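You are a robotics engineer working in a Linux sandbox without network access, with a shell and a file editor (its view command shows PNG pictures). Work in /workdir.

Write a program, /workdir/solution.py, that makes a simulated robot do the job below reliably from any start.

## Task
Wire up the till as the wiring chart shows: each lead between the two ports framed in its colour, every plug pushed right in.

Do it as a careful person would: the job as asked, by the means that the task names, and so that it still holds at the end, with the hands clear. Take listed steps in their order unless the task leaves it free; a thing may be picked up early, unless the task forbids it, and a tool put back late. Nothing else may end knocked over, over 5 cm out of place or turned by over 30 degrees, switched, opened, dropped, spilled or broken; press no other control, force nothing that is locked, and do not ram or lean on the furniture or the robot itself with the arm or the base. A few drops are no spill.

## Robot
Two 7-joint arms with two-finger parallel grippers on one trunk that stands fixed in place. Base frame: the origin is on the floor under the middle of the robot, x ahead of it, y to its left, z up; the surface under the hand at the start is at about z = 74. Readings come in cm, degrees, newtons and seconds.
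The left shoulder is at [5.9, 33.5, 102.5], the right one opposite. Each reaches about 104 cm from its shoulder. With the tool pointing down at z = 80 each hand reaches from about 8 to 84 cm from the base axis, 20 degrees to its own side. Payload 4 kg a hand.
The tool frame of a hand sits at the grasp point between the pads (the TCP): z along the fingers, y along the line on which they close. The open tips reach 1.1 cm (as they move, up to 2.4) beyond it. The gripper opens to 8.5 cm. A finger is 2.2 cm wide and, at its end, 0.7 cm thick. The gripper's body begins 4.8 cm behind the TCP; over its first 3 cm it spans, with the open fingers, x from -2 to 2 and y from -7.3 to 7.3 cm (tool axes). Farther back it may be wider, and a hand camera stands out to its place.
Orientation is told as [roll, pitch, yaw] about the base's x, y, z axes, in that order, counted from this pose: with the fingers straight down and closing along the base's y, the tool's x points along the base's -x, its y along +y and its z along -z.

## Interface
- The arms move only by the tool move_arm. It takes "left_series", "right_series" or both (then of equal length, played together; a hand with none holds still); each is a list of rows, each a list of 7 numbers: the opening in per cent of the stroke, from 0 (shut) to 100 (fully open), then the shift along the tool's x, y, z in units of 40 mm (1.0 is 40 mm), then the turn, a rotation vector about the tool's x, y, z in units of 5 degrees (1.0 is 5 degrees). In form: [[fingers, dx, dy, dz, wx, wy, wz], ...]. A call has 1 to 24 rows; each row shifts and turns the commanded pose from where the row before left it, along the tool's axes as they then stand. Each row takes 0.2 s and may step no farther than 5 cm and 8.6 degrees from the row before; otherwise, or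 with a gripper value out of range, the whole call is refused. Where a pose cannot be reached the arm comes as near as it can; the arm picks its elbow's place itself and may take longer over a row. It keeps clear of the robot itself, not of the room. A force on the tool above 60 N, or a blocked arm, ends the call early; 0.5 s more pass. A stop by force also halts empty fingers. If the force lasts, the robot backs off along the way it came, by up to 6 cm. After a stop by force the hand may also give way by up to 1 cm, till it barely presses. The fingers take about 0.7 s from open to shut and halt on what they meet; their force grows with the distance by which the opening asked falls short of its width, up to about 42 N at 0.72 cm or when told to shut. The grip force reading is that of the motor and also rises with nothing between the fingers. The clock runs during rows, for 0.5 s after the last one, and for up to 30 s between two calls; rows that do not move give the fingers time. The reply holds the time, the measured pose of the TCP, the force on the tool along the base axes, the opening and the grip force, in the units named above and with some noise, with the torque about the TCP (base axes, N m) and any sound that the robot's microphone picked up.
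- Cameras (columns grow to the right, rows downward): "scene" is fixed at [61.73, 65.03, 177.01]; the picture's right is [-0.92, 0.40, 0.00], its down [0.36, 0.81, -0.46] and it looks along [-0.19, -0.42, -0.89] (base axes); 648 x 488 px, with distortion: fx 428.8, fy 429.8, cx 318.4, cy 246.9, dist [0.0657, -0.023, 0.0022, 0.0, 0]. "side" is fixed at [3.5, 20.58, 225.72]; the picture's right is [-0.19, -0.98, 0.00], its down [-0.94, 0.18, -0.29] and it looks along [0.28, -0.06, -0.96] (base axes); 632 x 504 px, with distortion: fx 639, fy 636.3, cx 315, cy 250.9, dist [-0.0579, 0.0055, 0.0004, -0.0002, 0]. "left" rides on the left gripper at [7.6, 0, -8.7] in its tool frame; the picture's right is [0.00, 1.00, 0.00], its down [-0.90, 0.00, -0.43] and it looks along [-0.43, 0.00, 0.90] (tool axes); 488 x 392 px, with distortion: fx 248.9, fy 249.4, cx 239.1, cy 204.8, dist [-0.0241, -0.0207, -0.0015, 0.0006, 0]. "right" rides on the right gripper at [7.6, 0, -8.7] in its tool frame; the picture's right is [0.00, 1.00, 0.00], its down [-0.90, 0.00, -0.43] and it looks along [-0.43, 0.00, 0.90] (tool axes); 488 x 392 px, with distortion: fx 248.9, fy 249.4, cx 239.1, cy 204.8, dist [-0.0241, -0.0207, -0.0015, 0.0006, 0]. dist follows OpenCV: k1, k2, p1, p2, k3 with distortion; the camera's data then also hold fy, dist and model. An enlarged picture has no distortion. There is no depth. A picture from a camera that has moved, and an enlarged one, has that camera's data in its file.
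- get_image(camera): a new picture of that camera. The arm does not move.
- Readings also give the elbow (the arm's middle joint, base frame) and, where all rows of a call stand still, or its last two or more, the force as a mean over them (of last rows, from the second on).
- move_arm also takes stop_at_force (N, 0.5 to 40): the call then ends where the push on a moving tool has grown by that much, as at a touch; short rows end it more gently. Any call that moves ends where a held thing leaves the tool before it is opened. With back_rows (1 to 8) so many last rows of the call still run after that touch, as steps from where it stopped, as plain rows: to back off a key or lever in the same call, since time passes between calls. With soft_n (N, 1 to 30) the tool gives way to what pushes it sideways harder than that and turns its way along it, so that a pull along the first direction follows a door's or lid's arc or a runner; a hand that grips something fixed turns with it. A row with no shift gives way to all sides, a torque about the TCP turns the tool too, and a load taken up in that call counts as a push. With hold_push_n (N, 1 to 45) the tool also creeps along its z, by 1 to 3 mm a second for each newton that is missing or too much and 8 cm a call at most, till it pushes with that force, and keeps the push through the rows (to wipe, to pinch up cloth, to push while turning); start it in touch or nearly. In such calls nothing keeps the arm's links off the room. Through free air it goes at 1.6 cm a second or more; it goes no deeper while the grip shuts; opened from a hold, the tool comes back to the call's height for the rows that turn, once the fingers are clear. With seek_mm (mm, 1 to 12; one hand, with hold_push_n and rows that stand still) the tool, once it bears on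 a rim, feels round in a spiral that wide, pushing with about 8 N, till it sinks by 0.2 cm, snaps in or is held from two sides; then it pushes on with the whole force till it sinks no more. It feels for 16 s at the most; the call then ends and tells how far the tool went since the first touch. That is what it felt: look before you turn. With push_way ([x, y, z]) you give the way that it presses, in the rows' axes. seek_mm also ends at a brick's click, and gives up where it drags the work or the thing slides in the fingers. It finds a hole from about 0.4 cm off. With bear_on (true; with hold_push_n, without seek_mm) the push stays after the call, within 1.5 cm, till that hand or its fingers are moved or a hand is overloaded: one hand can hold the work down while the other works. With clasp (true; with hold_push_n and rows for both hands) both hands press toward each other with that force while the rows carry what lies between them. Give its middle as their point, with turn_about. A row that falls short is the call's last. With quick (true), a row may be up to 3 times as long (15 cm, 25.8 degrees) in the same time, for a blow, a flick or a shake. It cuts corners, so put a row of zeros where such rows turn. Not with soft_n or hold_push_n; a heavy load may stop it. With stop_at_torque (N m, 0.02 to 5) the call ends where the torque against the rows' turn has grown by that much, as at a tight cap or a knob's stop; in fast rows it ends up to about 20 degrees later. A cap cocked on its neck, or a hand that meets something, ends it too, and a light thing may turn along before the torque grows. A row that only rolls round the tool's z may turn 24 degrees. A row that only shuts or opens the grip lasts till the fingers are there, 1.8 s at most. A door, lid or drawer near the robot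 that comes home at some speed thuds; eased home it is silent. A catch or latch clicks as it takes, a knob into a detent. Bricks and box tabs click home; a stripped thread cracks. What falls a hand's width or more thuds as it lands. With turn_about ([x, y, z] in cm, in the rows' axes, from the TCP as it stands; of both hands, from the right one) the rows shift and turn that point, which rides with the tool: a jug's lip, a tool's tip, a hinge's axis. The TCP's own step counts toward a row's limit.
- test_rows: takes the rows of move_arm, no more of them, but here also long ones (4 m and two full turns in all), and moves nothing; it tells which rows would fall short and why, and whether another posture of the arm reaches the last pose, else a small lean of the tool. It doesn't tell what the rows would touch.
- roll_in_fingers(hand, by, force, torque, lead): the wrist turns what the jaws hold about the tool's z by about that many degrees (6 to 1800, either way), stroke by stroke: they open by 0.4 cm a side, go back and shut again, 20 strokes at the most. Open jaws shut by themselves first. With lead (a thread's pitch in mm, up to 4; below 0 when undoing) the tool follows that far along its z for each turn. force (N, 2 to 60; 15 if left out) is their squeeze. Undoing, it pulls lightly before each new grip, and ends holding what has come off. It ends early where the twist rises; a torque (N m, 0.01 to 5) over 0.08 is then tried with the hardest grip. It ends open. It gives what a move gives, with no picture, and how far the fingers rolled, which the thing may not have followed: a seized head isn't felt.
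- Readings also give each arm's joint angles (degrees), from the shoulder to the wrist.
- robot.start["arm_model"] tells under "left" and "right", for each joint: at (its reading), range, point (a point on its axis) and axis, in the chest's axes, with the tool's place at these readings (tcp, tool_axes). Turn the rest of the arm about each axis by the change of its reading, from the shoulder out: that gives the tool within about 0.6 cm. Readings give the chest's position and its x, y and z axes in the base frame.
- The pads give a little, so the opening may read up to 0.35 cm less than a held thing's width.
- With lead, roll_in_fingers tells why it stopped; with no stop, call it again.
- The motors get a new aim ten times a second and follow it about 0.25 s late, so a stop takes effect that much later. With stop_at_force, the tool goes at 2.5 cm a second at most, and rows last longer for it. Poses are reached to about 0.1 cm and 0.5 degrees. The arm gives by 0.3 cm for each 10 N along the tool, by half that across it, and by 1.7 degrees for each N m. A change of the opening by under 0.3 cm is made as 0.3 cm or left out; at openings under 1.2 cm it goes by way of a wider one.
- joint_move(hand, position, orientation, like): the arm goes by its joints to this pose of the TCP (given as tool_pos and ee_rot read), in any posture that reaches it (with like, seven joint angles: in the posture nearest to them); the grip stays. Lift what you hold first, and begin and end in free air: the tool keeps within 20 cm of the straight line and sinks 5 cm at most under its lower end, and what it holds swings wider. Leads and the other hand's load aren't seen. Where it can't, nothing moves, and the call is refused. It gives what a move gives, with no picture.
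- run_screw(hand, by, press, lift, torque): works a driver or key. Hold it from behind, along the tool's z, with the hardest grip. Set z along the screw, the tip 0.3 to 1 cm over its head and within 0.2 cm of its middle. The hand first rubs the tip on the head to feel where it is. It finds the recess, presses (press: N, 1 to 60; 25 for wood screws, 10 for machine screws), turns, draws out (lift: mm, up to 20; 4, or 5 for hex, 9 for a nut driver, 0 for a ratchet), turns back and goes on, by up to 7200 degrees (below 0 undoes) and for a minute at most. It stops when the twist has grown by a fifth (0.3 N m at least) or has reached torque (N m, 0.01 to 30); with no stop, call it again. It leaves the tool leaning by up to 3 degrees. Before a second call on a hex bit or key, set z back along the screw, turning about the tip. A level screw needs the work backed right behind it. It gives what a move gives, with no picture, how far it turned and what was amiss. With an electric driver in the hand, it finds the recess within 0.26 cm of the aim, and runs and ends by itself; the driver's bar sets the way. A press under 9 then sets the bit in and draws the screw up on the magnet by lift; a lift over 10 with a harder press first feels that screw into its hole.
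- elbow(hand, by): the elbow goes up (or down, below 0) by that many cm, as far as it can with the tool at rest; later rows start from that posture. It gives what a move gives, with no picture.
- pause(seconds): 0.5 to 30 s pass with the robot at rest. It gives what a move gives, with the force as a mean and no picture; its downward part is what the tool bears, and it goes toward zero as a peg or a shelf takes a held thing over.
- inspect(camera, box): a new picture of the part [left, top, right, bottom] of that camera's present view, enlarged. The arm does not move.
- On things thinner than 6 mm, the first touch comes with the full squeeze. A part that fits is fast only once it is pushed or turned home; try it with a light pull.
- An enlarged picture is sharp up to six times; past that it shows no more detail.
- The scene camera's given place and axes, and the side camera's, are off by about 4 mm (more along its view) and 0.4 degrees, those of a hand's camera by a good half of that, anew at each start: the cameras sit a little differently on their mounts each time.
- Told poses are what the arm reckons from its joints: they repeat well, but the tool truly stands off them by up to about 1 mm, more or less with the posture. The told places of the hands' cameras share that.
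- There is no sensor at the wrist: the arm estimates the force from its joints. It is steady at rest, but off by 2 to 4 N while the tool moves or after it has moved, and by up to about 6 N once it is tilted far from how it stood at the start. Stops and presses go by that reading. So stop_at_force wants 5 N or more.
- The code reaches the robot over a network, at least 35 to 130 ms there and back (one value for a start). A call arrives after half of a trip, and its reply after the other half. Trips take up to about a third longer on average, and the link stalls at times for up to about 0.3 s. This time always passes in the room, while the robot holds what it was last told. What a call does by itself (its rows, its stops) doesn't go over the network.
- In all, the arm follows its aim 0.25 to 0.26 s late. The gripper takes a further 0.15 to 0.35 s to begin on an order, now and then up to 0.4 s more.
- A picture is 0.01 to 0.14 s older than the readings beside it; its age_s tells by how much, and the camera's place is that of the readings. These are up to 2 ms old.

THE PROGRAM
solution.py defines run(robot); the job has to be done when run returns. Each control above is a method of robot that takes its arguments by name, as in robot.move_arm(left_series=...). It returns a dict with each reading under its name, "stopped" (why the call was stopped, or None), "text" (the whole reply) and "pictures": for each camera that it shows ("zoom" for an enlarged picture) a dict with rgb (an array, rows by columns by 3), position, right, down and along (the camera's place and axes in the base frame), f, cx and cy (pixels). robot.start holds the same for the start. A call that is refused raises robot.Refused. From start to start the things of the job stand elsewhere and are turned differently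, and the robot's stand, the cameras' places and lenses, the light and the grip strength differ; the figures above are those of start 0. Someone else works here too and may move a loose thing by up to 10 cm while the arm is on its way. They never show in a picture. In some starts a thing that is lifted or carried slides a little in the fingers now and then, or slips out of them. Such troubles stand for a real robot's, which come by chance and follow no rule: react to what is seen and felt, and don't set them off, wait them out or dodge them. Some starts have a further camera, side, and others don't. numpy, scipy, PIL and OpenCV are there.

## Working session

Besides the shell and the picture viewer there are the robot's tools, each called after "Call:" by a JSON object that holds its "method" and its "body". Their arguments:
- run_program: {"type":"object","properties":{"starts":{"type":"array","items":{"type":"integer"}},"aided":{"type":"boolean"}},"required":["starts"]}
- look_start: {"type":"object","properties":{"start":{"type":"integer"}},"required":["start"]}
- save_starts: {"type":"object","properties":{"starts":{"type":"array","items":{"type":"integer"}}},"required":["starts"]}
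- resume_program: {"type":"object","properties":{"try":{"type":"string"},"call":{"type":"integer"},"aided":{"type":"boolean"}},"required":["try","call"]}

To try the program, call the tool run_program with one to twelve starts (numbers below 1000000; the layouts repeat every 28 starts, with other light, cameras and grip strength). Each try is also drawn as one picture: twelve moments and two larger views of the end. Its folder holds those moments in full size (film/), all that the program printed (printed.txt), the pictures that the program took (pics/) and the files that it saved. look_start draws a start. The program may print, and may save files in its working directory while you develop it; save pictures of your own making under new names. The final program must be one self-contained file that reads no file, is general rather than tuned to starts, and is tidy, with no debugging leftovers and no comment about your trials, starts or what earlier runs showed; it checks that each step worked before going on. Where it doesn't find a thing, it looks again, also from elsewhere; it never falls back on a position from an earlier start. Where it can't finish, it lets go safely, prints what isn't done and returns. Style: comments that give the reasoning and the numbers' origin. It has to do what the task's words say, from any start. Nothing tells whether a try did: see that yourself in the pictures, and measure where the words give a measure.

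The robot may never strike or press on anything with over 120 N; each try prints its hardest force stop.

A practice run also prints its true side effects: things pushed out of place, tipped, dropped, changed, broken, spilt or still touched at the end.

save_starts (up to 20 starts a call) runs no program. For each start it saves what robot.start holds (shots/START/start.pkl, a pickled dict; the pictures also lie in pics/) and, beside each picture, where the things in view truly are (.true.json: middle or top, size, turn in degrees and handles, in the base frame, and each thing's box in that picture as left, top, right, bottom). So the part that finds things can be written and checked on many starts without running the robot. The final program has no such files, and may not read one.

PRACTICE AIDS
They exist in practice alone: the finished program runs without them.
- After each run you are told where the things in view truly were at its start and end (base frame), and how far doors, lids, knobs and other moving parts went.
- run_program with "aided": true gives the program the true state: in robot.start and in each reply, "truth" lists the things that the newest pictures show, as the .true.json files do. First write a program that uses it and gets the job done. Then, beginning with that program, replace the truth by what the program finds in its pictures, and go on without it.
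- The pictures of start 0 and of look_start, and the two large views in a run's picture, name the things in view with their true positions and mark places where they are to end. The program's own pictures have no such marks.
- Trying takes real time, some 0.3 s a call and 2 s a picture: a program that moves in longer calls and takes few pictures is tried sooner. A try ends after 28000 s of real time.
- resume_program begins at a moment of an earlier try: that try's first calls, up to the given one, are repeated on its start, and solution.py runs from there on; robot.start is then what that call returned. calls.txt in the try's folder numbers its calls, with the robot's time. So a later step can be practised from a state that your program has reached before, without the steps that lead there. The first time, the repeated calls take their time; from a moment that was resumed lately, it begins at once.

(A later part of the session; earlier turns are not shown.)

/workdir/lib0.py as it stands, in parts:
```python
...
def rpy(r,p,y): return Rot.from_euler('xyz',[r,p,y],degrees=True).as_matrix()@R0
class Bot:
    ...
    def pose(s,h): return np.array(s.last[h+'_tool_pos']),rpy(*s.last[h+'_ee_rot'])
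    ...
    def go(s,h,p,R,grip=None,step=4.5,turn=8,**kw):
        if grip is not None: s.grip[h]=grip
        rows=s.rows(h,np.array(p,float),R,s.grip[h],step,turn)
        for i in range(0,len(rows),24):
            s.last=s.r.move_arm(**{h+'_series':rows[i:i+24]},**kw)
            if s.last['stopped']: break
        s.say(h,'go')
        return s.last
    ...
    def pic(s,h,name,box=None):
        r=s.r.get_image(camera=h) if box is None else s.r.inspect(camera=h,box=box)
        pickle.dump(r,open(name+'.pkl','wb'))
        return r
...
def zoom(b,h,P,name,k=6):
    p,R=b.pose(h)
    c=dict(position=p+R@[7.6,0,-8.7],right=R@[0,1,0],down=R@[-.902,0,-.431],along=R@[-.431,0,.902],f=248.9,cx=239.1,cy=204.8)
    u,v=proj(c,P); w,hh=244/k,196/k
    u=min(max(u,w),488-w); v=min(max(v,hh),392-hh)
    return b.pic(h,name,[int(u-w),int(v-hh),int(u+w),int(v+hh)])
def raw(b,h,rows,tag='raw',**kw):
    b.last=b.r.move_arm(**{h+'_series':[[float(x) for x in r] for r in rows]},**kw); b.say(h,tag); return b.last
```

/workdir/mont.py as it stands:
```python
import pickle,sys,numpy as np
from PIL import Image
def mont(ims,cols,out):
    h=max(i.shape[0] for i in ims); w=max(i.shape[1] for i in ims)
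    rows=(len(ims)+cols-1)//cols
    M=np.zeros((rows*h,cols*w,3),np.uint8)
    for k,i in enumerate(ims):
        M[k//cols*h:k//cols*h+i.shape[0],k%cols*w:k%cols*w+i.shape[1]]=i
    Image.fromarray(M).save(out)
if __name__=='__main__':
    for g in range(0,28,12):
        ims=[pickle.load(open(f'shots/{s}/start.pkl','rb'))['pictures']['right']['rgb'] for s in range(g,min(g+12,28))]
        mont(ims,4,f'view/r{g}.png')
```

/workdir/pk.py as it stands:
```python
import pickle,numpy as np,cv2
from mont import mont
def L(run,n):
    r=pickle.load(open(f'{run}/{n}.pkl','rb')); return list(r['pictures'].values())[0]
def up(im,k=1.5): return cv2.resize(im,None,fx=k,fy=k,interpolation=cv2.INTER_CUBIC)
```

Call:
{"method": "run_program", "body": {"starts": [0]}}

```text
start 0: the program ran to its end; ended at 51 s after 55 calls; force stops 0; side effects: tw green lead a is still touched; picture: runs/005_start0/film.png
truly, at the start (base frame, cm): yellow lead middle [30.1, 14.5, 74.3]; yellow plug middle [43.2, 10.6, 74.5], turned -87.0 degrees; yellow plug middle [42.3, 20.5, 74.5], turned -85.0 degrees; blue lead middle [29.5, 27.2, 74.3]; blue plug middle [43.2, 28.5, 74.7], turned -63.0 degrees; blue plug middle [38.7, 37.4, 74.7], turned -63.0 degrees; green lead middle [36.4, -16.9, 74.3]; green plug middle [48.6, -11.0, 74.5], turned -86.0 degrees; green plug middle [49.3, -20.9, 74.5], turned -86.0 degrees; red lead middle [37.0, 4.2, 74.3]; red plug middle [50.4, 7.9, 74.6], turned -96.0 degrees; red plug middle [49.3, -2.1, 74.6], turned -96.0 degrees; white lead middle [36.3, -32.5, 74.3]; white plug middle [48.6, -26.7, 74.6], turned -86.0 degrees; white plug middle [49.3, -36.6, 74.6], turned -86.0 degrees; card terminal middle [63.0, -20.5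, 77.6], turned -90.0 degrees
truly, at the end (base frame, cm): yellow lead middle [30.1, 14.5, 74.3]; yellow plug middle [43.2, 10.6, 74.5], turned -87.0 degrees; yellow plug middle [42.3, 20.5, 74.5], turned -85.0 degrees; blue lead middle [29.5, 27.2, 74.3]; blue plug middle [43.2, 28.5, 74.7], turned -63.0 degrees; blue plug middle [38.7, 37.4, 74.7], turned -63.0 degrees; green lead middle [38.7, -9.0, 75.2]; green plug middle [51.5, 0.1, 78.4], turned -90.0 degrees; green plug middle [49.5, -20.8, 74.5], turned -106.0 degrees; red lead middle [37.0, 4.2, 74.3]; red plug middle [50.4, 7.9, 74.6], turned -96.0 degrees; red plug middle [49.3, -2.1, 74.6], turned -96.0 degrees; white lead middle [36.3, -32.5, 74.3]; white plug middle [48.6, -26.7, 74.6], turned -86.0 degrees; white plug middle [49.3, -36.6, 74.6], turned -86.0 degrees; till middle [63.0, 0.0, 86.0], turned -90.0 degrees

left_ee_rot: [-0.1, -0.2, 0.0]
left_force: [-0.7, -1.0, 0.2]
left_wrist_torque: [0.14, -0.15, -0.04]
left_finger_gap: 8.51
left_grasp_force: 0.1
left_joint angles: [-23.2, 14.8, -39.7, 86.6, 9.5, 81.8, 163.2]
left_elbow: [15.3, 37.7, 143.3]
right_tool_pos: [49.96, -6.51, 76.61]
right_ee_rot: [0.0, -15.0, -0.2]
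right_force: [0.9, -0.5, 0.2]
right_wrist_torque: [0.07, 0.0, 0.06]
right_finger_gap: 2.4
right_grasp_force: 0.0
right_joint angles: [27.8, 43.6, -12.7, 106.0, 44.7, 25.4, 103.8]
right_elbow: [31.91, -20.01, 132.99]
right joints allow a turn about the tool's z of: [360.0, -90.0]
chest position: [0.01, 0.0, 102.49]
chest axes: [[1.0, 0.0, 0.0], [0.0, 1.0, 0.0], [0.0, 0.0, 1.0]]
stopped in row 13 (right hand): the force on the tool changed by as much as was asked; the commanded pose now lies on the row's line, as far along as the tool got
zero right t 34.1 [49.96, -6.5, 76.61] [0.0, -15.0, -0.2] F [0.9, -0.6, 0.3] T [0.08, 0.0, 0.06] gap 2.4 0.1 stop None
go right t 35.2 [49.99, -6.52, 78.0] [-0.1, 0.0, 0.1] F [1.6, 0.0, 0.3] T [-0.05, 0.02, -0.07] gap 2.4 0.0 stop None
go right t 38.8 [49.97, -6.5, 76.41] [-0.1, 0.1, 0.1] F [0.0, -0.6, -0.2] T [0.13, -0.11, -0.05] gap 2.4 0.2 stop stopped in row 15 (right hand): the force on the tool changed by as much as was asked; the commanded pose now lies on the row's line, as far along as the tool got
go right t 39.8 [49.99, -6.5, 78.02] [-0.1, -15.0, 0.3] F [-0.4, 0.3, -1.0] T [0.06, -0.17, -0.08] gap 1.28 0.0 stop None
go right t 42.9 [49.98, -6.54, 76.66] [0.0, -15.0, 0.2] F [0.4, 0.0, 1.2] T [0.04, 0.13, 0.04] gap 1.28 0.0 stop stopped in row 13 (right hand): the force on the tool changed by as much as was asked; the commanded pose now lies on the row's line, as far along as the tool got
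go right t 44.1 [49.98, -6.53, 80.01] [0.1, -15.2, -0.4] F [0.9, 0.4, 0.0] T [-0.01, -0.07, 0.04] gap 2.69 0.2 stop None
go right t 45.0 [47.23, -11.04, 79.95] [0.0, -15.3, 4.3] F [1.0, 0.8, -0.3] T [-0.15, 0.11, 0.02] gap 2.69 0.0 stop None
go right t 46.4 [47.15, -11.16, 76.68] [-0.1, -15.0, 3.8] F [1.8, -1.0, -0.2] T [0.18, 0.13, 0.11] gap 2.69 0.0 stop None
close right t 47.6 [47.18, -11.13, 76.72] [0.0, -14.7, 3.8] F [1.6, -0.8, 0.6] T [0.02, 0.13, 0.07] gap 1.79 41.6 stop None
go right t 49.0 [47.16, -11.09, 80.47] [0.0, -14.8, 4.2] F [-0.2, 0.2, -0.5] T [-0.15, -0.07, -0.02] gap 1.79 41.7 stop None
go right t 51.1 [50.04, 0.06, 80.51] [0.1, -15.1, 0.1] F [0.2, -0.4, -0.7] T [0.1, -0.05, 0.09] gap 1.79 41.6 stop None
```

```bash
cd /workdir; cat runs/005*/printed.txt; python3 -c "
from pk import *
R='runs/005_start0'
mont([up(L(R,n)['rgb'],1.25) for n in 'g40 g20 g0 pre down held0 at atz'.split()]+[L(R,'sc')['rgb'][:,:610]],3,'view/a.png')
"
```

```text
go left t 1.1 [44.96, 28.07, 108.04] [-0.3, -0.1, 0.0] F [-0.9, 0.0, -0.6] T [-0.08, -0.21, -0.1] gap 8.51 0.1 stop None
go right t 3.2 [50.0, -6.53, 81.99] [-0.1, -15.0, -0.2] F [0.1, -0.8, -0.7] T [0.03, -0.14, 0.03] gap 8.51 0.0 stop None
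zero right t 4.0 [49.99, -6.53, 81.98] [-0.1, -15.0, -0.2] F [0.0, -0.8, -0.8] T [0.03, -0.15, 0.05] gap 8.51 0.1 stop None
zero right t 4.7 [49.99, -6.53, 81.98] [-0.1, -15.0, -0.2] F [0.0, -0.8, -0.8] T [0.02, -0.14, 0.04] gap 8.51 0.0 stop None
zero right t 5.5 [49.99, -6.53, 81.97] [-0.1, -15.0, -0.2] F [0.1, -0.8, -0.8] T [0.03, -0.13, 0.04] gap 8.51 0.1 stop None
y+0.02 right t 6.2 [49.99, -6.54, 81.98] [-0.1, -15.0, -0.2] F [0.1, -0.7, -0.8] T [0.02, -0.15, 0.04] gap 8.51 0.0 stop None
y+0.02 right t 6.9 [50.03, -6.44, 81.99] [-0.1, -15.0, -0.2] F [0.5, -0.3, 0.0] T [-0.09, -0.13, 0.01] gap 8.51 0.0 stop None
y+0.02 right t 7.7 [50.03, -6.45, 81.98] [-0.1, -15.0, -0.2] F [0.5, -0.3, 0.0] T [-0.1, -0.13, 0.0] gap 8.51 0.1 stop None
y+0.02 right t 8.4 [50.03, -6.45, 81.99] [-0.1, -15.0, -0.2] F [0.5, -0.3, 0.0] T [-0.1, -0.13, 0.0] gap 8.51 0.0 stop None
y+0.02 right t 9.1 [50.03, -6.45, 81.99] [-0.1, -15.0, -0.2] F [0.5, -0.3, 0.0] T [-0.1, -0.13, 0.0] gap 8.51 0.1 stop None
y-0.05 right t 9.9 [50.03, -6.45, 81.99] [-0.1, -15.0, -0.2] F [0.4, -0.3, 0.0] T [-0.09, -0.14, 0.0] gap 8.51 0.1 stop None
y-0.05 right t 10.6 [50.01, -6.54, 81.97] [-0.1, -15.0, -0.2] F [-0.3, 0.3, -0.1] T [-0.08, -0.21, -0.09] gap 8.51 0.0 stop None
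y-0.05 right t 11.3 [50.0, -6.53, 81.98] [-0.1, -15.0, -0.2] F [-0.3, 0.4, -0.1] T [-0.09, -0.21, -0.09] gap 8.51 0.0 stop None
y-0.05 right t 12.1 [50.05, -6.69, 81.96] [-0.1, -15.0, -0.2] F [0.4, 0.6, 0.0] T [-0.14, -0.09, -0.05] gap 8.51 0.0 stop None
z+0.05 right t 12.8 [50.01, -6.57, 81.99] [-0.1, -15.0, -0.2] F [0.9, 0.2, 0.8] T [-0.03, -0.01, -0.15] gap 8.51 0.0 stop None
z+0.05 right t 13.6 [50.0, -6.58, 81.89] [-0.1, -15.0, -0.2] F [0.9, -0.6, 0.5] T [0.07, 0.07, -0.14] gap 8.51 0.1 stop None
z+0.05 right t 14.3 [50.0, -6.58, 81.89] [-0.1, -15.0, -0.2] F [1.0, -0.6, 0.4] T [0.05, 0.07, -0.13] gap 8.51 0.0 stop None
z+0.05 right t 15.0 [50.1, -6.63, 81.79] [-0.1, -15.0, -0.2] F [1.0, 0.7, 1.1] T [-0.09, 0.09, -0.17] gap 8.51 0.1 stop None
wz+0.2 right t 15.8 [50.09, -6.62, 81.8] [-0.1, -15.0, -0.2] F [0.9, 0.7, 1.1] T [-0.08, 0.08, -0.18] gap 8.51 0.0 stop None
wz+0.2 right t 16.5 [50.09, -6.62, 81.8] [-0.1, -15.0, -0.2] F [1.0, 0.6, 1.1] T [-0.07, 0.1, -0.17] gap 8.51 0.0 stop None
wz+0.2 right t 17.3 [50.09, -6.61, 81.8] [-0.1, -15.0, -0.7] F [0.5, -0.1, 0.9] T [0.02, 0.09, -0.13] gap 8.51 0.0 stop None
wz+0.2 right t 18.0 [50.09, -6.62, 81.8] [-0.1, -15.0, -0.7] F [0.5, -0.2, 0.9] T [0.03, 0.08, -0.13] gap 8.51 0.1 stop None
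wy+0.2 right t 18.7 [50.09, -6.62, 81.8] [-0.1, -15.0, -0.7] F [0.5, -0.1, 0.9] T [0.02, 0.09, -0.13] gap 8.51 0.1 stop None
wy+0.2 right t 19.5 [50.11, -6.63, 81.8] [0.1, -14.6, -0.8] F [1.0, 0.1, -0.1] T [-0.06, 0.07, -0.08] gap 8.51 0.0 stop None
wy+0.2 right t 20.2 [50.1, -6.62, 81.8] [0.1, -14.6, -0.7] F [0.9, 0.1, -0.1] T [-0.07, 0.07, -0.07] gap 8.51 0.0 stop None
wy+0.2 right t 20.9 [50.1, -6.59, 81.81] [0.4, -14.1, -0.8] F [1.5, 0.3, -0.2] T [-0.08, 0.14, -0.04] gap 8.51 0.1 stop None
grip60 right t 22.1 [50.1, -6.6, 81.81] [0.4, -14.1, -0.8] F [1.6, 0.2, -0.2] T [-0.08, 0.15, -0.04] gap 5.12 0.0 stop None
grip40 right t 23.2 [50.1, -6.6, 81.81] [0.4, -14.1, -0.8] F [1.5, 0.2, -0.2] T [-0.08, 0.14, -0.04] gap 3.46 0.1 stop None
grip30 right t 24.4 [50.1, -6.6, 81.81] [0.4, -14.1, -0.8] F [1.5, 0.1, -0.2] T [-0.07, 0.14, -0.03] gap 2.53 0.0 stop None
grip20 right t 25.6 [50.1, -6.6, 81.81] [0.4, -14.1, -0.8] F [1.5, 0.2, -0.2] T [-0.06, 0.14, -0.04] gap 1.73 0.1 stop None
grip10 right t 26.7 [50.1, -6.6, 81.81] [0.4, -14.1, -0.8] F [1.4, 0.1, -0.2] T [-0.06, 0.13, -0.04] gap 0.83 0.1 stop None
grip0 right t 27.7 [50.1, -6.6, 81.81] [0.4, -14.1, -0.8] F [1.4, 0.2, -0.2] T [-0.07, 0.12, -0.03] gap 0.0 33.8 stop None
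grip28 right t 28.9 [50.1, -6.6, 81.81] [0.4, -14.1, -0.8] F [1.5, 0.1, -0.2] T [-0.06, 0.14, -0.04] gap 2.4 0.0 stop None
go right t 29.8 [49.96, -6.54, 77.98] [-0.1, -15.0, -0.2] F [0.7, -0.8, 0.4] T [0.14, 0.01, 0.05] gap 2.4 0.1 stop None
go right t 32.9 [49.96, -6.51, 76.61] [0.0, -15.0, -0.2] F [0.9, -0.5, 0.2] T [0.07, 0.0, 0.06] gap 2.4 0.0 stop stopped in row 13 (right hand): the force on the tool changed by as much as was asked; the commanded pose now lies on the row's line, as far along as the tool got
time: 32.9
left_tool_pos: [44.98, 28.03, 108.03]
left_ee_rot: [-0.1, -0.2, 0.0]
left_force: [-0.7, -1.0, 0.2]
left_wrist_torque: [0.14, -0.15, -0.04]
left_finger_gap: 8.51
left_grasp_force: 0.1
left_joint angles: [-23.2, 14.8, -39.7, 86.6, 9.5, 81.8, 163.2]
left_elbow: [15.3, 37.7, 143.3]
right_tool_pos: [49.96, -6.51, 76.61]
right_ee_rot: [0.0, -15.0, -0.2]
right_force: [0.9, -0.5, 0.2]
right_wrist_torque: [0.07, 0.0, 0.06]
right_finger_gap: 2.4
right_grasp_force: 0.0
right_joint angles: [27.8, 43.6, -12.7, 106.0, 44.7, 25.4, 103.8]
right_elbow: [31.91, -20.01, 132.99]
right joints allow a turn about the tool's z of: [360.0, -90.0]
chest position: [0.01, 0.0, 102.49]
chest axes: [[1.0, 0.0, 0.0], [0.0, 1.0, 0.0], [0.0, 0.0, 1.0]]
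stopped in row 13 (right hand): the force on the tool changed by as much as was asked; the commanded pose now lies on the row's line, as far along as the tool got
zero right t 34.1 [49.96, -6.5, 76.61] [0.0, -15.0, -0.2] F [0.9, -0.6, 0.3] T [0.08, 0.0, 0.06] gap 2.4 0.1 stop None
go right t 35.2 [49.99, -6.52, 78.0] [-0.1, 0.0, 0.1] F [1.6, 0.0, 0.3] T [-0.05, 0.02, -0.07] gap 2.4 0.0 stop None
go right t 38.8 [49.97, -6.5, 76.41] [-0.1, 0.1, 0.1] F [0.0, -0.6, -0.2] T [0.13, -0.11, -0.05] gap 2.4 0.2 stop stopped in row 15 (right hand): the force on the tool changed by as much as was asked; the commanded pose now lies on the row's line, as far along as the tool got
go right t 39.8 [49.99, -6.5, 78.02] [-0.1, -15.0, 0.3] F [-0.4, 0.3, -1.0] T [0.06, -0.17, -0.08] gap 1.28 0.0 stop None
go right t 42.9 [49.98, -6.54, 76.66] [0.0, -15.0, 0.2] F [0.4, 0.0, 1.2] T [0.04, 0.13, 0.04] gap 1.28 0.0 stop stopped in row 13 (right hand): the force on the tool changed by as much as was asked; the commanded pose now lies on the row's line, as far along as the tool got
go right t 44.1 [49.98, -6.53, 80.01] [0.1, -15.2, -0.4] F [0.9, 0.4, 0.0] T [-0.01, -0.07, 0.04] gap 2.69 0.2 stop None
go right t 45.0 [47.23, -11.04, 79.95] [0.0, -15.3, 4.3] F [1.0, 0.8, -0.3] T [-0.15, 0.11, 0.02] gap 2.69 0.0 stop None
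go right t 46.4 [47.15, -11.16, 76.68] [-0.1, -15.0, 3.8] F [1.8, -1.0, -0.2] T [0.18, 0.13, 0.11] gap 2.69 0.0 stop None
close right t 47.6 [47.18, -11.13, 76.72] [0.0, -14.7, 3.8] F [1.6, -0.8, 0.6] T [0.02, 0.13, 0.07] gap 1.79 41.6 stop None
go right t 49.0 [47.16, -11.09, 80.47] [0.0, -14.8, 4.2] F [-0.2, 0.2, -0.5] T [-0.15, -0.07, -0.02] gap 1.79 41.7 stop None
go right t 51.1 [50.04, 0.06, 80.51] [0.1, -15.1, 0.1] F [0.2, -0.4, -0.7] T [0.1, -0.05, 0.09] gap 1.79 41.6 stop None
```

View /workdir/view/a.png

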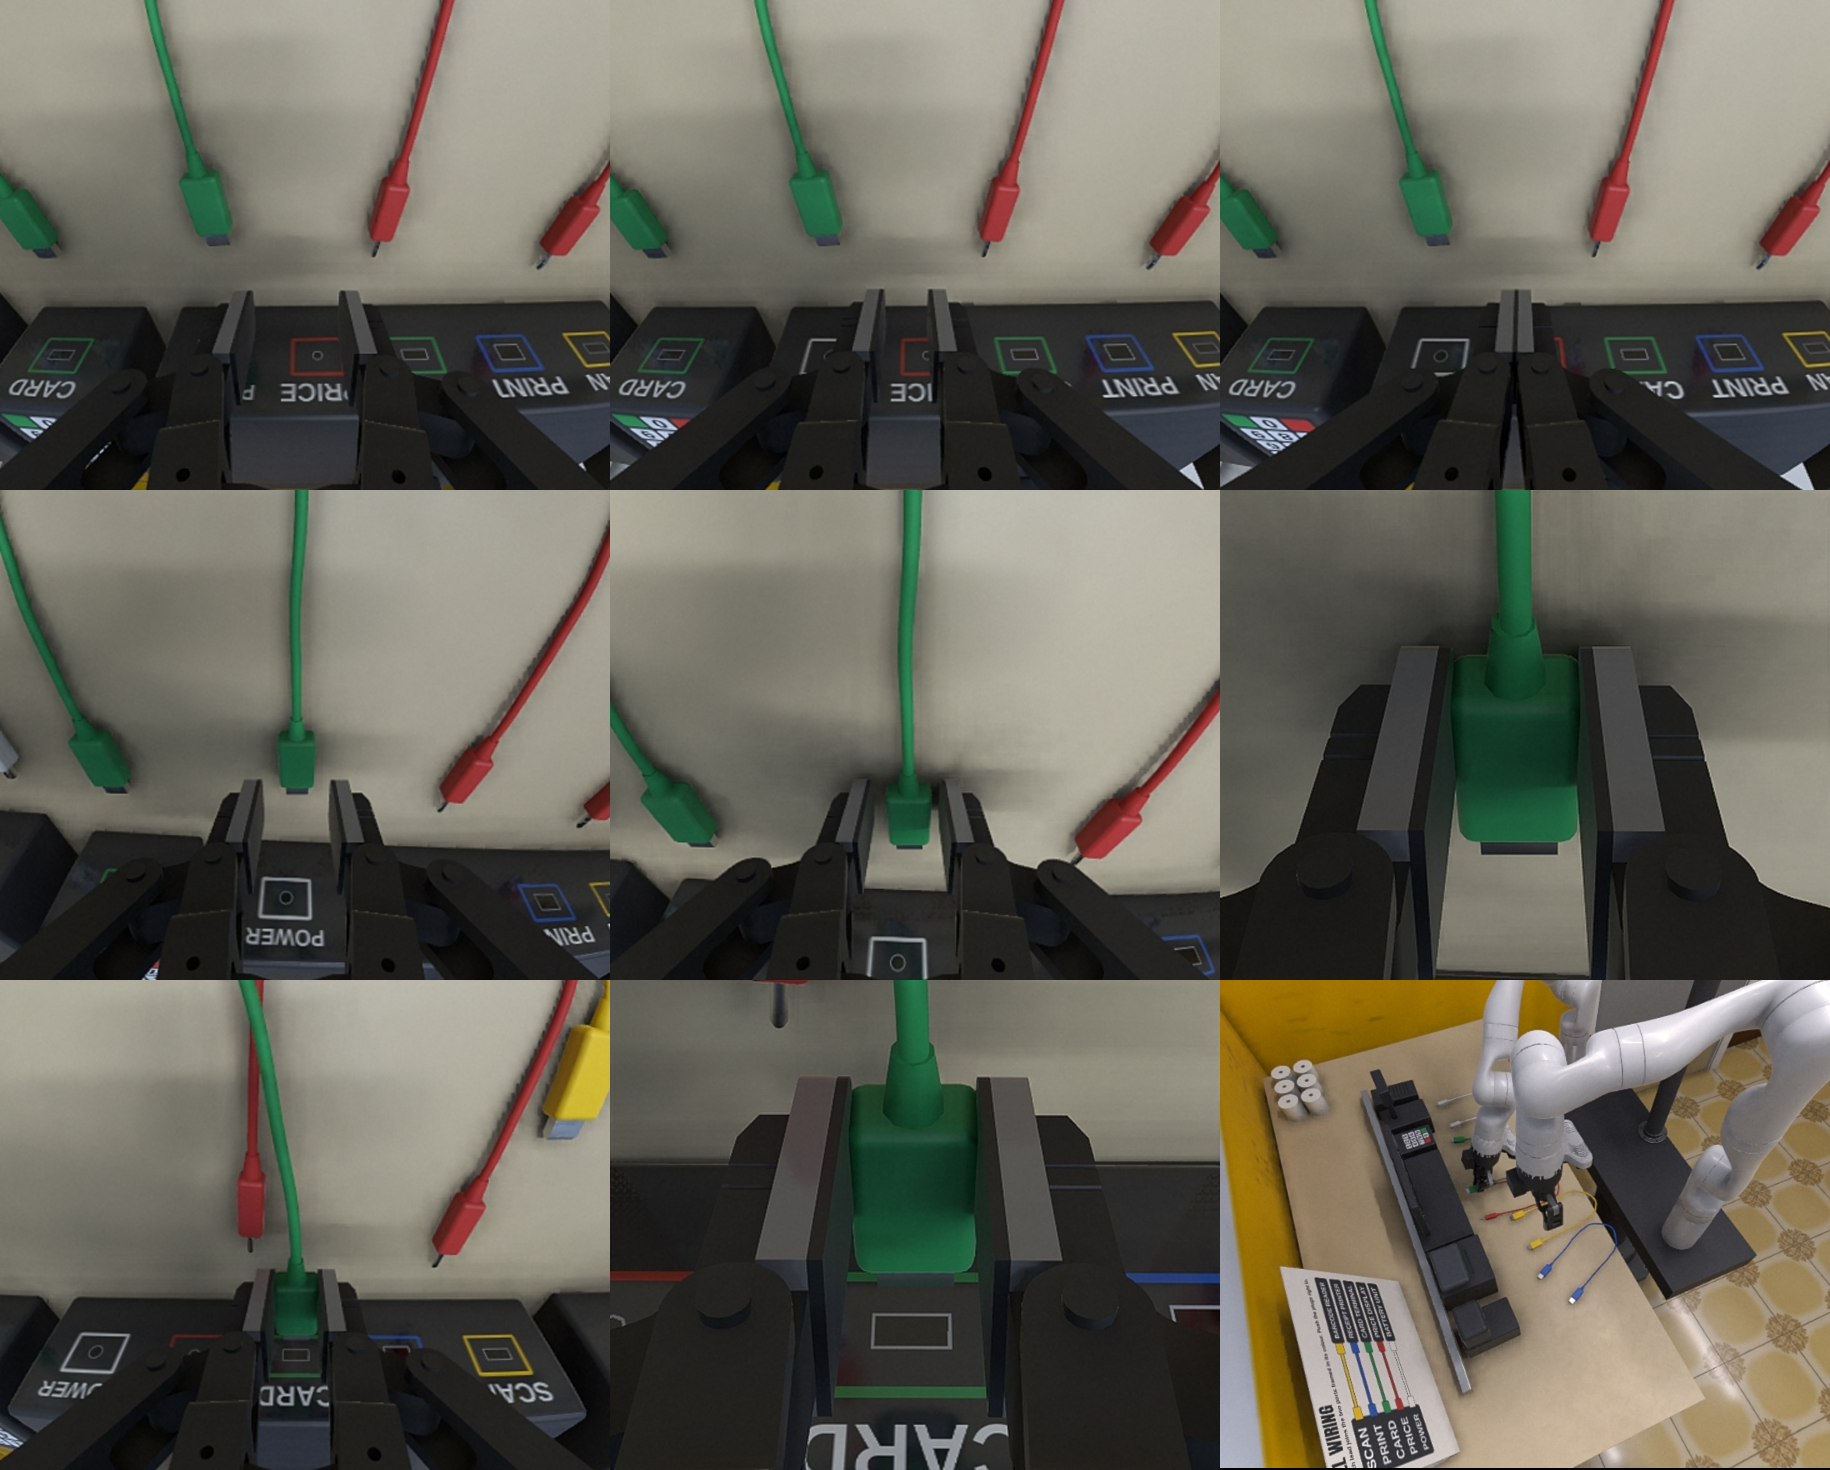

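```bash
cd /workdir; tail -5 runs/005*/calls.txt; cat lib0.py > solution.py; cat >> solution.py <<'E'
def run(robot):
    b=Bot(robot); h='right'; b.grip[h]=0
    R=rpy(0,-15,0)
    def step(d,**kw):
        return raw(b,h,[[0,*(R.T@np.array(d)/4),0,0,0]]+[[0]*7]*2,str(d),**kw)
    step([2.0,0,0])
    zoom(b,h,(55,0,78.3),'z0',3)
    for i in range(22):
        r=step([0.12,0,0])
        x=[l for l in r['text'].split('\n') if 'sound' in l or 'heard' in l or 'click' in l]
        if x: print(x)
        if i in (5,12): zoom(b,h,(55,0,78.3),'z%d'%i,3)
        if abs(r['right_force'][0])>45: break
    print(r['text'])
    zoom(b,h,(55,0,78.3),'zend',3)
    b.grip[h]=32
    raw(b,h,[[32,0,0,0,0,0,0]],'open')
    zoom(b,h,(55,0,78.3),'zopen',3)
    p,_=b.pose(h)
    b.go(h,p+[0,0,6],R); b.go(h,[60,0,92],rpy(0,0,0),grip=100)
    zoom(b,h,(55,0,78.3),'ztop',3); b.pic(h,'top')
    b.go(h,[45,-5,105],rpy(0,0,0),grip=100);b.pic(h,'top2')
E
```

```text
51 49.0 s move_arm
52 51.1 s move_arm
53 51.2 s get_image
54 51.2 s inspect
55 51.2 s get_image
```

Call:
{"method": "resume_program", "body": {"try": "005_start0", "call": 52}}

```text
start 0: the program ran to its end; ended at 84 s after 35 calls; force stops 0; side effects: none; picture: runs/006_start0/film.png
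truly, at the start (base frame, cm): yellow lead middle [30.1, 14.5, 74.3]; yellow plug middle [43.2, 10.6, 74.5], turned -87.0 degrees; yellow plug middle [42.3, 20.5, 74.5], turned -85.0 degrees; blue lead middle [29.5, 27.2, 74.3]; blue plug middle [43.2, 28.5, 74.7], turned -63.0 degrees; blue plug middle [38.7, 37.4, 74.7], turned -63.0 degrees; green lead middle [36.4, -16.9, 74.3]; green plug middle [48.6, -11.0, 74.5], turned -86.0 degrees; green plug middle [49.3, -20.9, 74.5], turned -86.0 degrees; red lead middle [37.0, 4.2, 74.3]; red plug middle [50.4, 7.9, 74.6], turned -96.0 degrees; red plug middle [49.3, -2.1, 74.6], turned -96.0 degrees; white lead middle [36.3, -32.5, 74.3]; white plug middle [48.6, -26.7, 74.6], turned -86.0 degrees; white plug middle [49.3, -36.6, 74.6], turned -86.0 degrees; card terminal middle [63.0, -20.5, 77.6], turned -90.0 degrees
truly, at the end (base frame, cm): yellow lead middle [30.1, 14.5, 74.3]; yellow plug middle [43.2, 10.6, 74.5], turned -87.0 degrees; yellow plug middle [42.3, 20.5, 74.5], turned -85.0 degrees; blue lead middle [29.5, 27.2, 74.3]; blue plug middle [43.2, 28.5, 74.7], turned -63.0 degrees; blue plug middle [38.7, 37.4, 74.7], turned -63.0 degrees; green lead middle [39.7, -8.3, 74.4]; green plug middle [53.6, 0.0, 74.6], turned -83.0 degrees; green plug middle [49.5, -20.7, 74.5], turned -111.0 degrees; red lead middle [37.0, 4.2, 74.3]; red plug middle [50.4, 7.9, 74.6], turned -96.0 degrees; red plug middle [49.3, -2.1, 74.6], turned -96.0 degrees; white lead middle [36.3, -32.5, 74.3]; white plug middle [48.6, -26.7, 74.6], turned -86.0 degrees; white plug middle [49.3, -36.6, 74.6], turned -86.0 degrees; till middle [63.1, 0.0, 86.0], turned -90.0 degrees
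t t 68.3 [52.65, 0.15, 80.44] [-0.2, -14.0, 0.3] F [-17.7, -2.6, 3.1] T [0.0, 0.27, -0.16] gap 1.79 42.2 stop None
[0.12, 0, 0] right t 69.5 [52.65, 0.16, 80.43] [-0.3, -14.0, 0.3] F [-19.2, -3.6, 4.2] T [-0.01, 0.26, -0.14] gap 1.79 41.3 stop None
[0.12, 0, 0] right t 70.6 [52.66, 0.16, 80.44] [-0.3, -13.8, 0.3] F [-21.9, -3.1, 5.0] T [0.02, 0.28, -0.2] gap 1.79 42.4 stop None
[0.12, 0, 0] right t 71.8 [52.66, 0.16, 80.44] [-0.4, -13.7, 0.3] F [-24.2, -3.8, 5.9] T [-0.03, 0.28, -0.24] gap 1.79 41.8 stop None
[0.12, 0, 0] right t 72.9 [52.7, 0.19, 80.36] [-0.5, -13.6, 0.4] F [-24.0, -3.7, 4.2] T [0.12, 0.44, -0.05] gap 1.79 41.7 stop None
[0.12, 0, 0] right t 74.0 [52.7, 0.19, 80.37] [-0.6, -13.5, 0.4] F [-26.4, -4.9, 5.4] T [0.08, 0.44, -0.06] gap 1.79 42.2 stop None
[0.12, 0, 0] right t 75.2 [52.7, 0.19, 80.37] [-0.6, -13.4, 0.4] F [-27.7, -4.7, 5.7] T [0.09, 0.45, -0.07] gap 1.79 41.4 stop None
[0.12, 0, 0] right t 76.3 [52.71, 0.19, 80.37] [-0.6, -13.4, 0.4] F [-29.1, -4.5, 6.0] T [0.07, 0.47, -0.11] gap 1.79 42.0 stop None
[0.12, 0, 0] right t 77.5 [52.73, 0.19, 80.33] [-0.7, -13.2, 0.4] F [-30.6, -6.1, 5.8] T [0.17, 0.56, -0.09] gap 1.79 41.9 stop None
time: 77.5
left_tool_pos: [44.86, 28.03, 108.06]
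left_ee_rot: [-0.1, -0.2, 0.0]
left_force: [0.1, 0.4, -0.5]
left_mean force: [0.14, 0.41, -0.44]
left_wrist_torque: [-0.09, -0.08, -0.03]
left_finger_gap: 8.51
left_grasp_force: 0.1
left_joint angles: [-23.2, 14.8, -39.7, 86.6, 9.5, 81.8, 163.2]
left_elbow: [15.3, 37.7, 143.29]
right_tool_pos: [52.73, 0.19, 80.33]
right_ee_rot: [-0.7, -13.2, 0.4]
right_force: [-30.6, -6.1, 5.8]
right_mean force: [-30.68, -6.19, 5.89]
right_wrist_torque: [0.17, 0.56, -0.09]
right_finger_gap: 1.79
right_grasp_force: 41.9
right_joint angles: [27.0, 47.1, -22.0, 89.2, 38.7, 42.6, 111.0]
right_elbow: [33.61, -19.58, 131.29]
right joints allow a turn about the tool's z of: [360.0, -80.0]
chest position: [-0.07, 0.0, 102.48]
chest axes: [[1.0, 0.0, 0.0009], [0.0, 1.0, 0.0001], [-0.0009, -0.0001, 1.0]]
open right t 79.2 [52.81, 0.17, 80.29] [-0.8, -13.2, 0.3] F [1.5, -1.7, -0.5] T [0.27, 0.18, 0.01] gap 2.69 0.1 stop None
go right t 80.2 [54.6, -0.09, 86.53] [0.7, -16.7, -0.6] F [0.9, -1.4, -1.7] T [0.31, -0.01, 0.05] gap 2.69 0.1 stop None
go right t 81.9 [60.01, 0.03, 92.07] [0.0, -0.1, 0.2] F [0.4, -0.8, -1.8] T [0.08, -0.2, -0.02] gap 8.48 0.1 stop None
go right t 84.3 [44.96, -5.03, 104.94] [0.0, -0.1, 0.1] F [-0.5, -1.8, -0.5] T [0.22, -0.05, -0.01] gap 8.48 0.0 stop None
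```

```bash
cd /workdir; cat runs/006*/printed.txt; python3 -c "
from pk import *
import glob
R=glob.glob('runs/006*')[0]
mont([up(L(R,n)['rgb'],1.25) for n in 'z0 z5 z12 zend zopen ztop top top2'.split() if glob.glob(R+'/'+n+'.pkl')],3,'view/a.png')
"
```

```text
[2.0, 0, 0] right t 52.3 [52.13, -0.04, 80.57] [0.1, -15.1, 0.1] F [1.0, -0.7, -0.2] T [0.02, 0.04, 0.02] gap 1.79 42.0 stop None
[0.12, 0, 0] right t 53.5 [52.25, 0.01, 80.57] [0.1, -15.1, 0.1] F [1.4, -0.2, -0.8] T [-0.05, 0.07, 0.03] gap 1.79 41.6 stop None
[0.12, 0, 0] right t 54.6 [52.35, -0.03, 80.56] [0.1, -15.1, 0.1] F [1.5, -0.9, -1.3] T [0.13, 0.06, -0.02] gap 1.79 42.1 stop None
[0.12, 0, 0] right t 55.7 [52.45, 0.02, 80.54] [0.1, -15.1, 0.1] F [0.9, -1.1, 0.0] T [0.14, 0.0, 0.03] gap 1.79 41.9 stop None
[0.12, 0, 0] right t 56.9 [52.5, -0.0, 80.55] [0.1, -15.1, 0.1] F [0.0, -0.4, 0.4] T [0.13, 0.09, 0.03] gap 1.79 41.7 stop None
[0.12, 0, 0] right t 58.0 [52.52, 0.01, 80.56] [0.0, -14.9, 0.1] F [-3.2, -1.3, 1.3] T [0.1, 0.09, -0.02] gap 1.79 41.3 stop None
[0.12, 0, 0] right t 59.2 [52.52, -0.0, 80.56] [0.0, -14.9, 0.1] F [-4.5, -1.3, 1.6] T [0.1, 0.09, -0.02] gap 1.79 42.0 stop None
[0.12, 0, 0] right t 60.3 [52.52, 0.02, 80.56] [-0.1, -14.7, 0.1] F [-6.9, -2.0, 2.3] T [0.08, 0.07, -0.05] gap 1.79 41.4 stop None
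[0.12, 0, 0] right t 61.5 [52.53, 0.02, 80.56] [-0.1, -14.7, 0.1] F [-8.2, -1.9, 2.7] T [0.07, 0.09, -0.06] gap 1.79 41.6 stop None
[0.12, 0, 0] right t 62.6 [52.53, 0.05, 80.54] [-0.2, -14.5, 0.1] F [-10.1, -3.2, 2.4] T [0.14, 0.1, -0.09] gap 1.79 42.4 stop None
[0.12, 0, 0] right t 63.8 [52.53, 0.08, 80.51] [-0.2, -14.5, 0.1] F [-11.4, -3.2, 2.7] T [0.14, 0.11, -0.12] gap 1.79 42.4 stop None
[0.12, 0, 0] right t 64.9 [52.54, 0.07, 80.53] [-0.2, -14.2, 0.2] F [-13.3, -2.9, 2.4] T [0.12, 0.25, -0.13] gap 1.79 41.7 stop None
[0.12, 0, 0] right t 66.0 [52.57, 0.13, 80.47] [-0.2, -14.1, 0.2] F [-14.8, -2.5, 2.7] T [0.02, 0.25, -0.14] gap 1.79 41.6 stop None
[0.12, 0, 0] right t 67.2 [52.58, 0.13, 80.47] [-0.2, -14.1, 0.3] F [-16.1, -2.5, 3.1] T [0.03, 0.27, -0.14] gap 1.79 41.7 stop None
[0.12, 0, 0] right t 68.3 [52.65, 0.15, 80.44] [-0.2, -14.0, 0.3] F [-17.7, -2.6, 3.1] T [0.0, 0.27, -0.16] gap 1.79 42.2 stop None
[0.12, 0, 0] right t 69.5 [52.65, 0.16, 80.43] [-0.3, -14.0, 0.3] F [-19.2, -3.6, 4.2] T [-0.01, 0.26, -0.14] gap 1.79 41.3 stop None
[0.12, 0, 0] right t 70.6 [52.66, 0.16, 80.44] [-0.3, -13.8, 0.3] F [-21.9, -3.1, 5.0] T [0.02, 0.28, -0.2] gap 1.79 42.4 stop None
[0.12, 0, 0] right t 71.8 [52.66, 0.16, 80.44] [-0.4, -13.7, 0.3] F [-24.2, -3.8, 5.9] T [-0.03, 0.28, -0.24] gap 1.79 41.8 stop None
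[0.12, 0, 0] right t 72.9 [52.7, 0.19, 80.36] [-0.5, -13.6, 0.4] F [-24.0, -3.7, 4.2] T [0.12, 0.44, -0.05] gap 1.79 41.7 stop None
[0.12, 0, 0] right t 74.0 [52.7, 0.19, 80.37] [-0.6, -13.5, 0.4] F [-26.4, -4.9, 5.4] T [0.08, 0.44, -0.06] gap 1.79 42.2 stop None
[0.12, 0, 0] right t 75.2 [52.7, 0.19, 80.37] [-0.6, -13.4, 0.4] F [-27.7, -4.7, 5.7] T [0.09, 0.45, -0.07] gap 1.79 41.4 stop None
[0.12, 0, 0] right t 76.3 [52.71, 0.19, 80.37] [-0.6, -13.4, 0.4] F [-29.1, -4.5, 6.0] T [0.07, 0.47, -0.11] gap 1.79 42.0 stop None
[0.12, 0, 0] right t 77.5 [52.73, 0.19, 80.33] [-0.7, -13.2, 0.4] F [-30.6, -6.1, 5.8] T [0.17, 0.56, -0.09] gap 1.79 41.9 stop None
time: 77.5
left_tool_pos: [44.86, 28.03, 108.06]
left_ee_rot: [-0.1, -0.2, 0.0]
left_force: [0.1, 0.4, -0.5]
left_mean force: [0.14, 0.41, -0.44]
left_wrist_torque: [-0.09, -0.08, -0.03]
left_finger_gap: 8.51
left_grasp_force: 0.1
left_joint angles: [-23.2, 14.8, -39.7, 86.6, 9.5, 81.8, 163.2]
left_elbow: [15.3, 37.7, 143.29]
right_tool_pos: [52.73, 0.19, 80.33]
right_ee_rot: [-0.7, -13.2, 0.4]
right_force: [-30.6, -6.1, 5.8]
right_mean force: [-30.68, -6.19, 5.89]
right_wrist_torque: [0.17, 0.56, -0.09]
right_finger_gap: 1.79
right_grasp_force: 41.9
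right_joint angles: [27.0, 47.1, -22.0, 89.2, 38.7, 42.6, 111.0]
right_elbow: [33.61, -19.58, 131.29]
right joints allow a turn about the tool's z of: [360.0, -80.0]
chest position: [-0.07, 0.0, 102.48]
chest axes: [[1.0, 0.0, 0.0009], [0.0, 1.0, 0.0001], [-0.0009, -0.0001, 1.0]]
open right t 79.2 [52.81, 0.17, 80.29] [-0.8, -13.2, 0.3] F [1.5, -1.7, -0.5] T [0.27, 0.18, 0.01] gap 2.69 0.1 stop None
go right t 80.2 [54.6, -0.09, 86.53] [0.7, -16.7, -0.6] F [0.9, -1.4, -1.7] T [0.31, -0.01, 0.05] gap 2.69 0.1 stop None
go right t 81.9 [60.01, 0.03, 92.07] [0.0, -0.1, 0.2] F [0.4, -0.8, -1.8] T [0.08, -0.2, -0.02] gap 8.48 0.1 stop None
go right t 84.3 [44.96, -5.03, 104.94] [0.0, -0.1, 0.1] F [-0.5, -1.8, -0.5] T [0.22, -0.05, -0.01] gap 8.48 0.0 stop None
```

View /workdir/view/a.png

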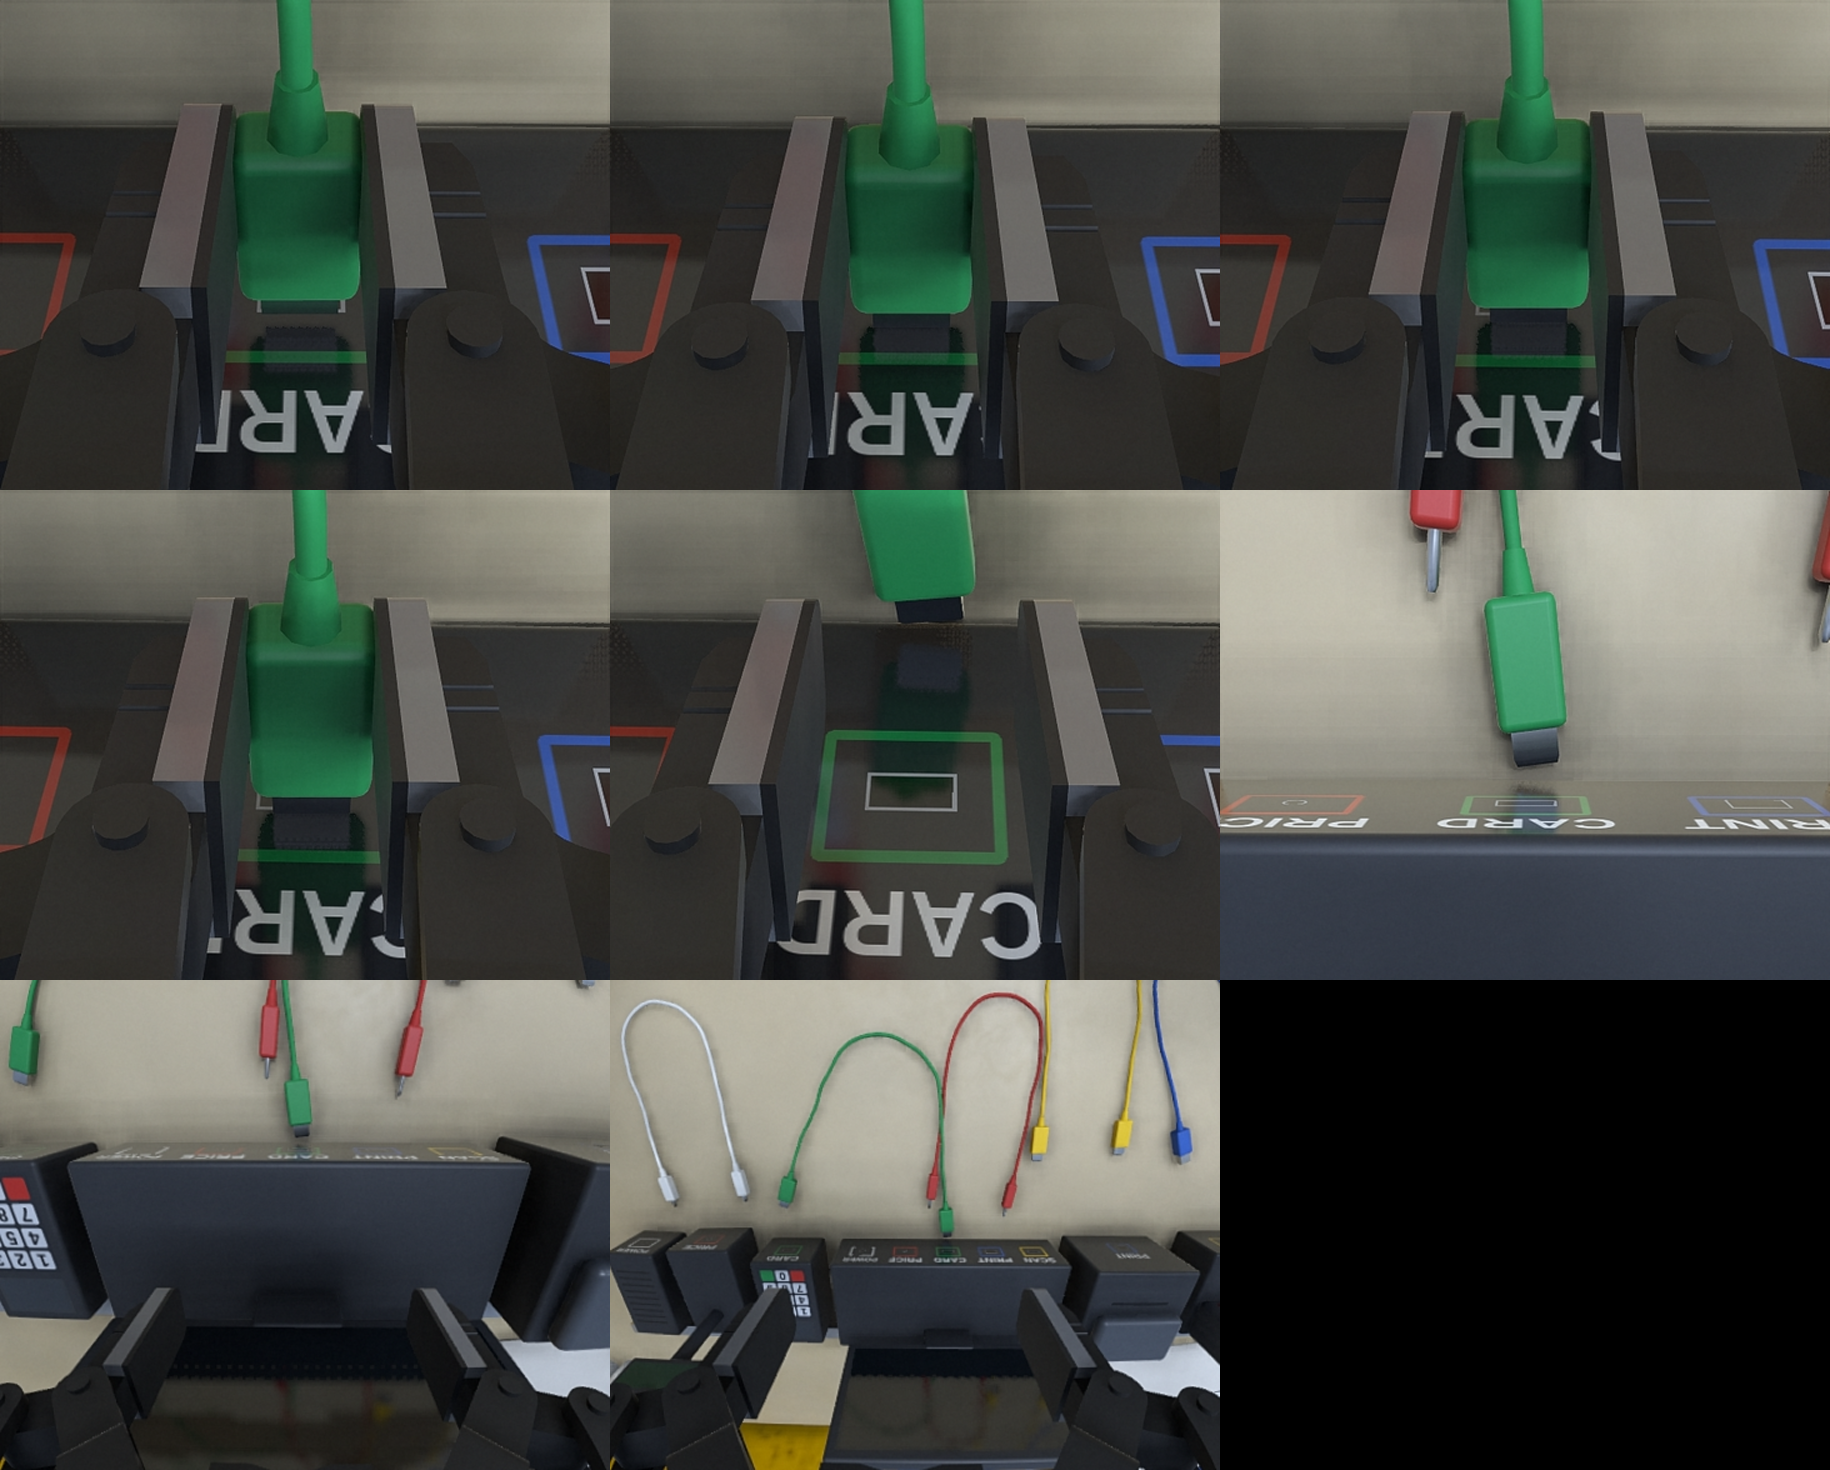

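```bash
cd /workdir; cat >> lib0.py <<'E'
def extra(r):
    for l in r['text'].split('\n'):
        if not l.startswith(('left','right','time','chest')): print('    >>',l)
E
cat lib0.py > solution.py; cat >> solution.py <<'E'
def run(robot):
    b=Bot(robot); h='right'; b.grip[h]=0
    R=rpy(0,-15,0)
    def step(d,**kw):
        r=raw(b,h,[[0,*(R.T@np.array(d)/4),0,0,0]]+[[0]*7]*2,str(d),**kw); extra(r); return r
    step([2.0,0,-0.3])
    zoom(b,h,(55,0,78.3),'z0',3)
    for i in range(28):
        r=step([0.14,0,0])
        if i in (5,12): zoom(b,h,(55,0,78.3),'z%d'%i,3)
        if abs(r['right_force'][0])>42: break
    zoom(b,h,(55,0,78.3),'zend',3)
    while r['right_force'][0]<-1: r=step([-0.3,0,0])
    b.grip[h]=32
    raw(b,h,[[32,0,0,0,0,0,0]],'open')
    zoom(b,h,(55,0,78.3),'zopen',3)
    p,_=b.pose(h)
    b.go(h,p+[0,0,6],R); b.go(h,[60,0,92],rpy(0,0,0),grip=100)
    zoom(b,h,(55,0,78.3),'ztop',3); b.pic(h,'top')
    b.go(h,[45,-5,105],rpy(0,0,0),grip=100);b.pic(h,'top2')
E
```

```text
(no output)
```

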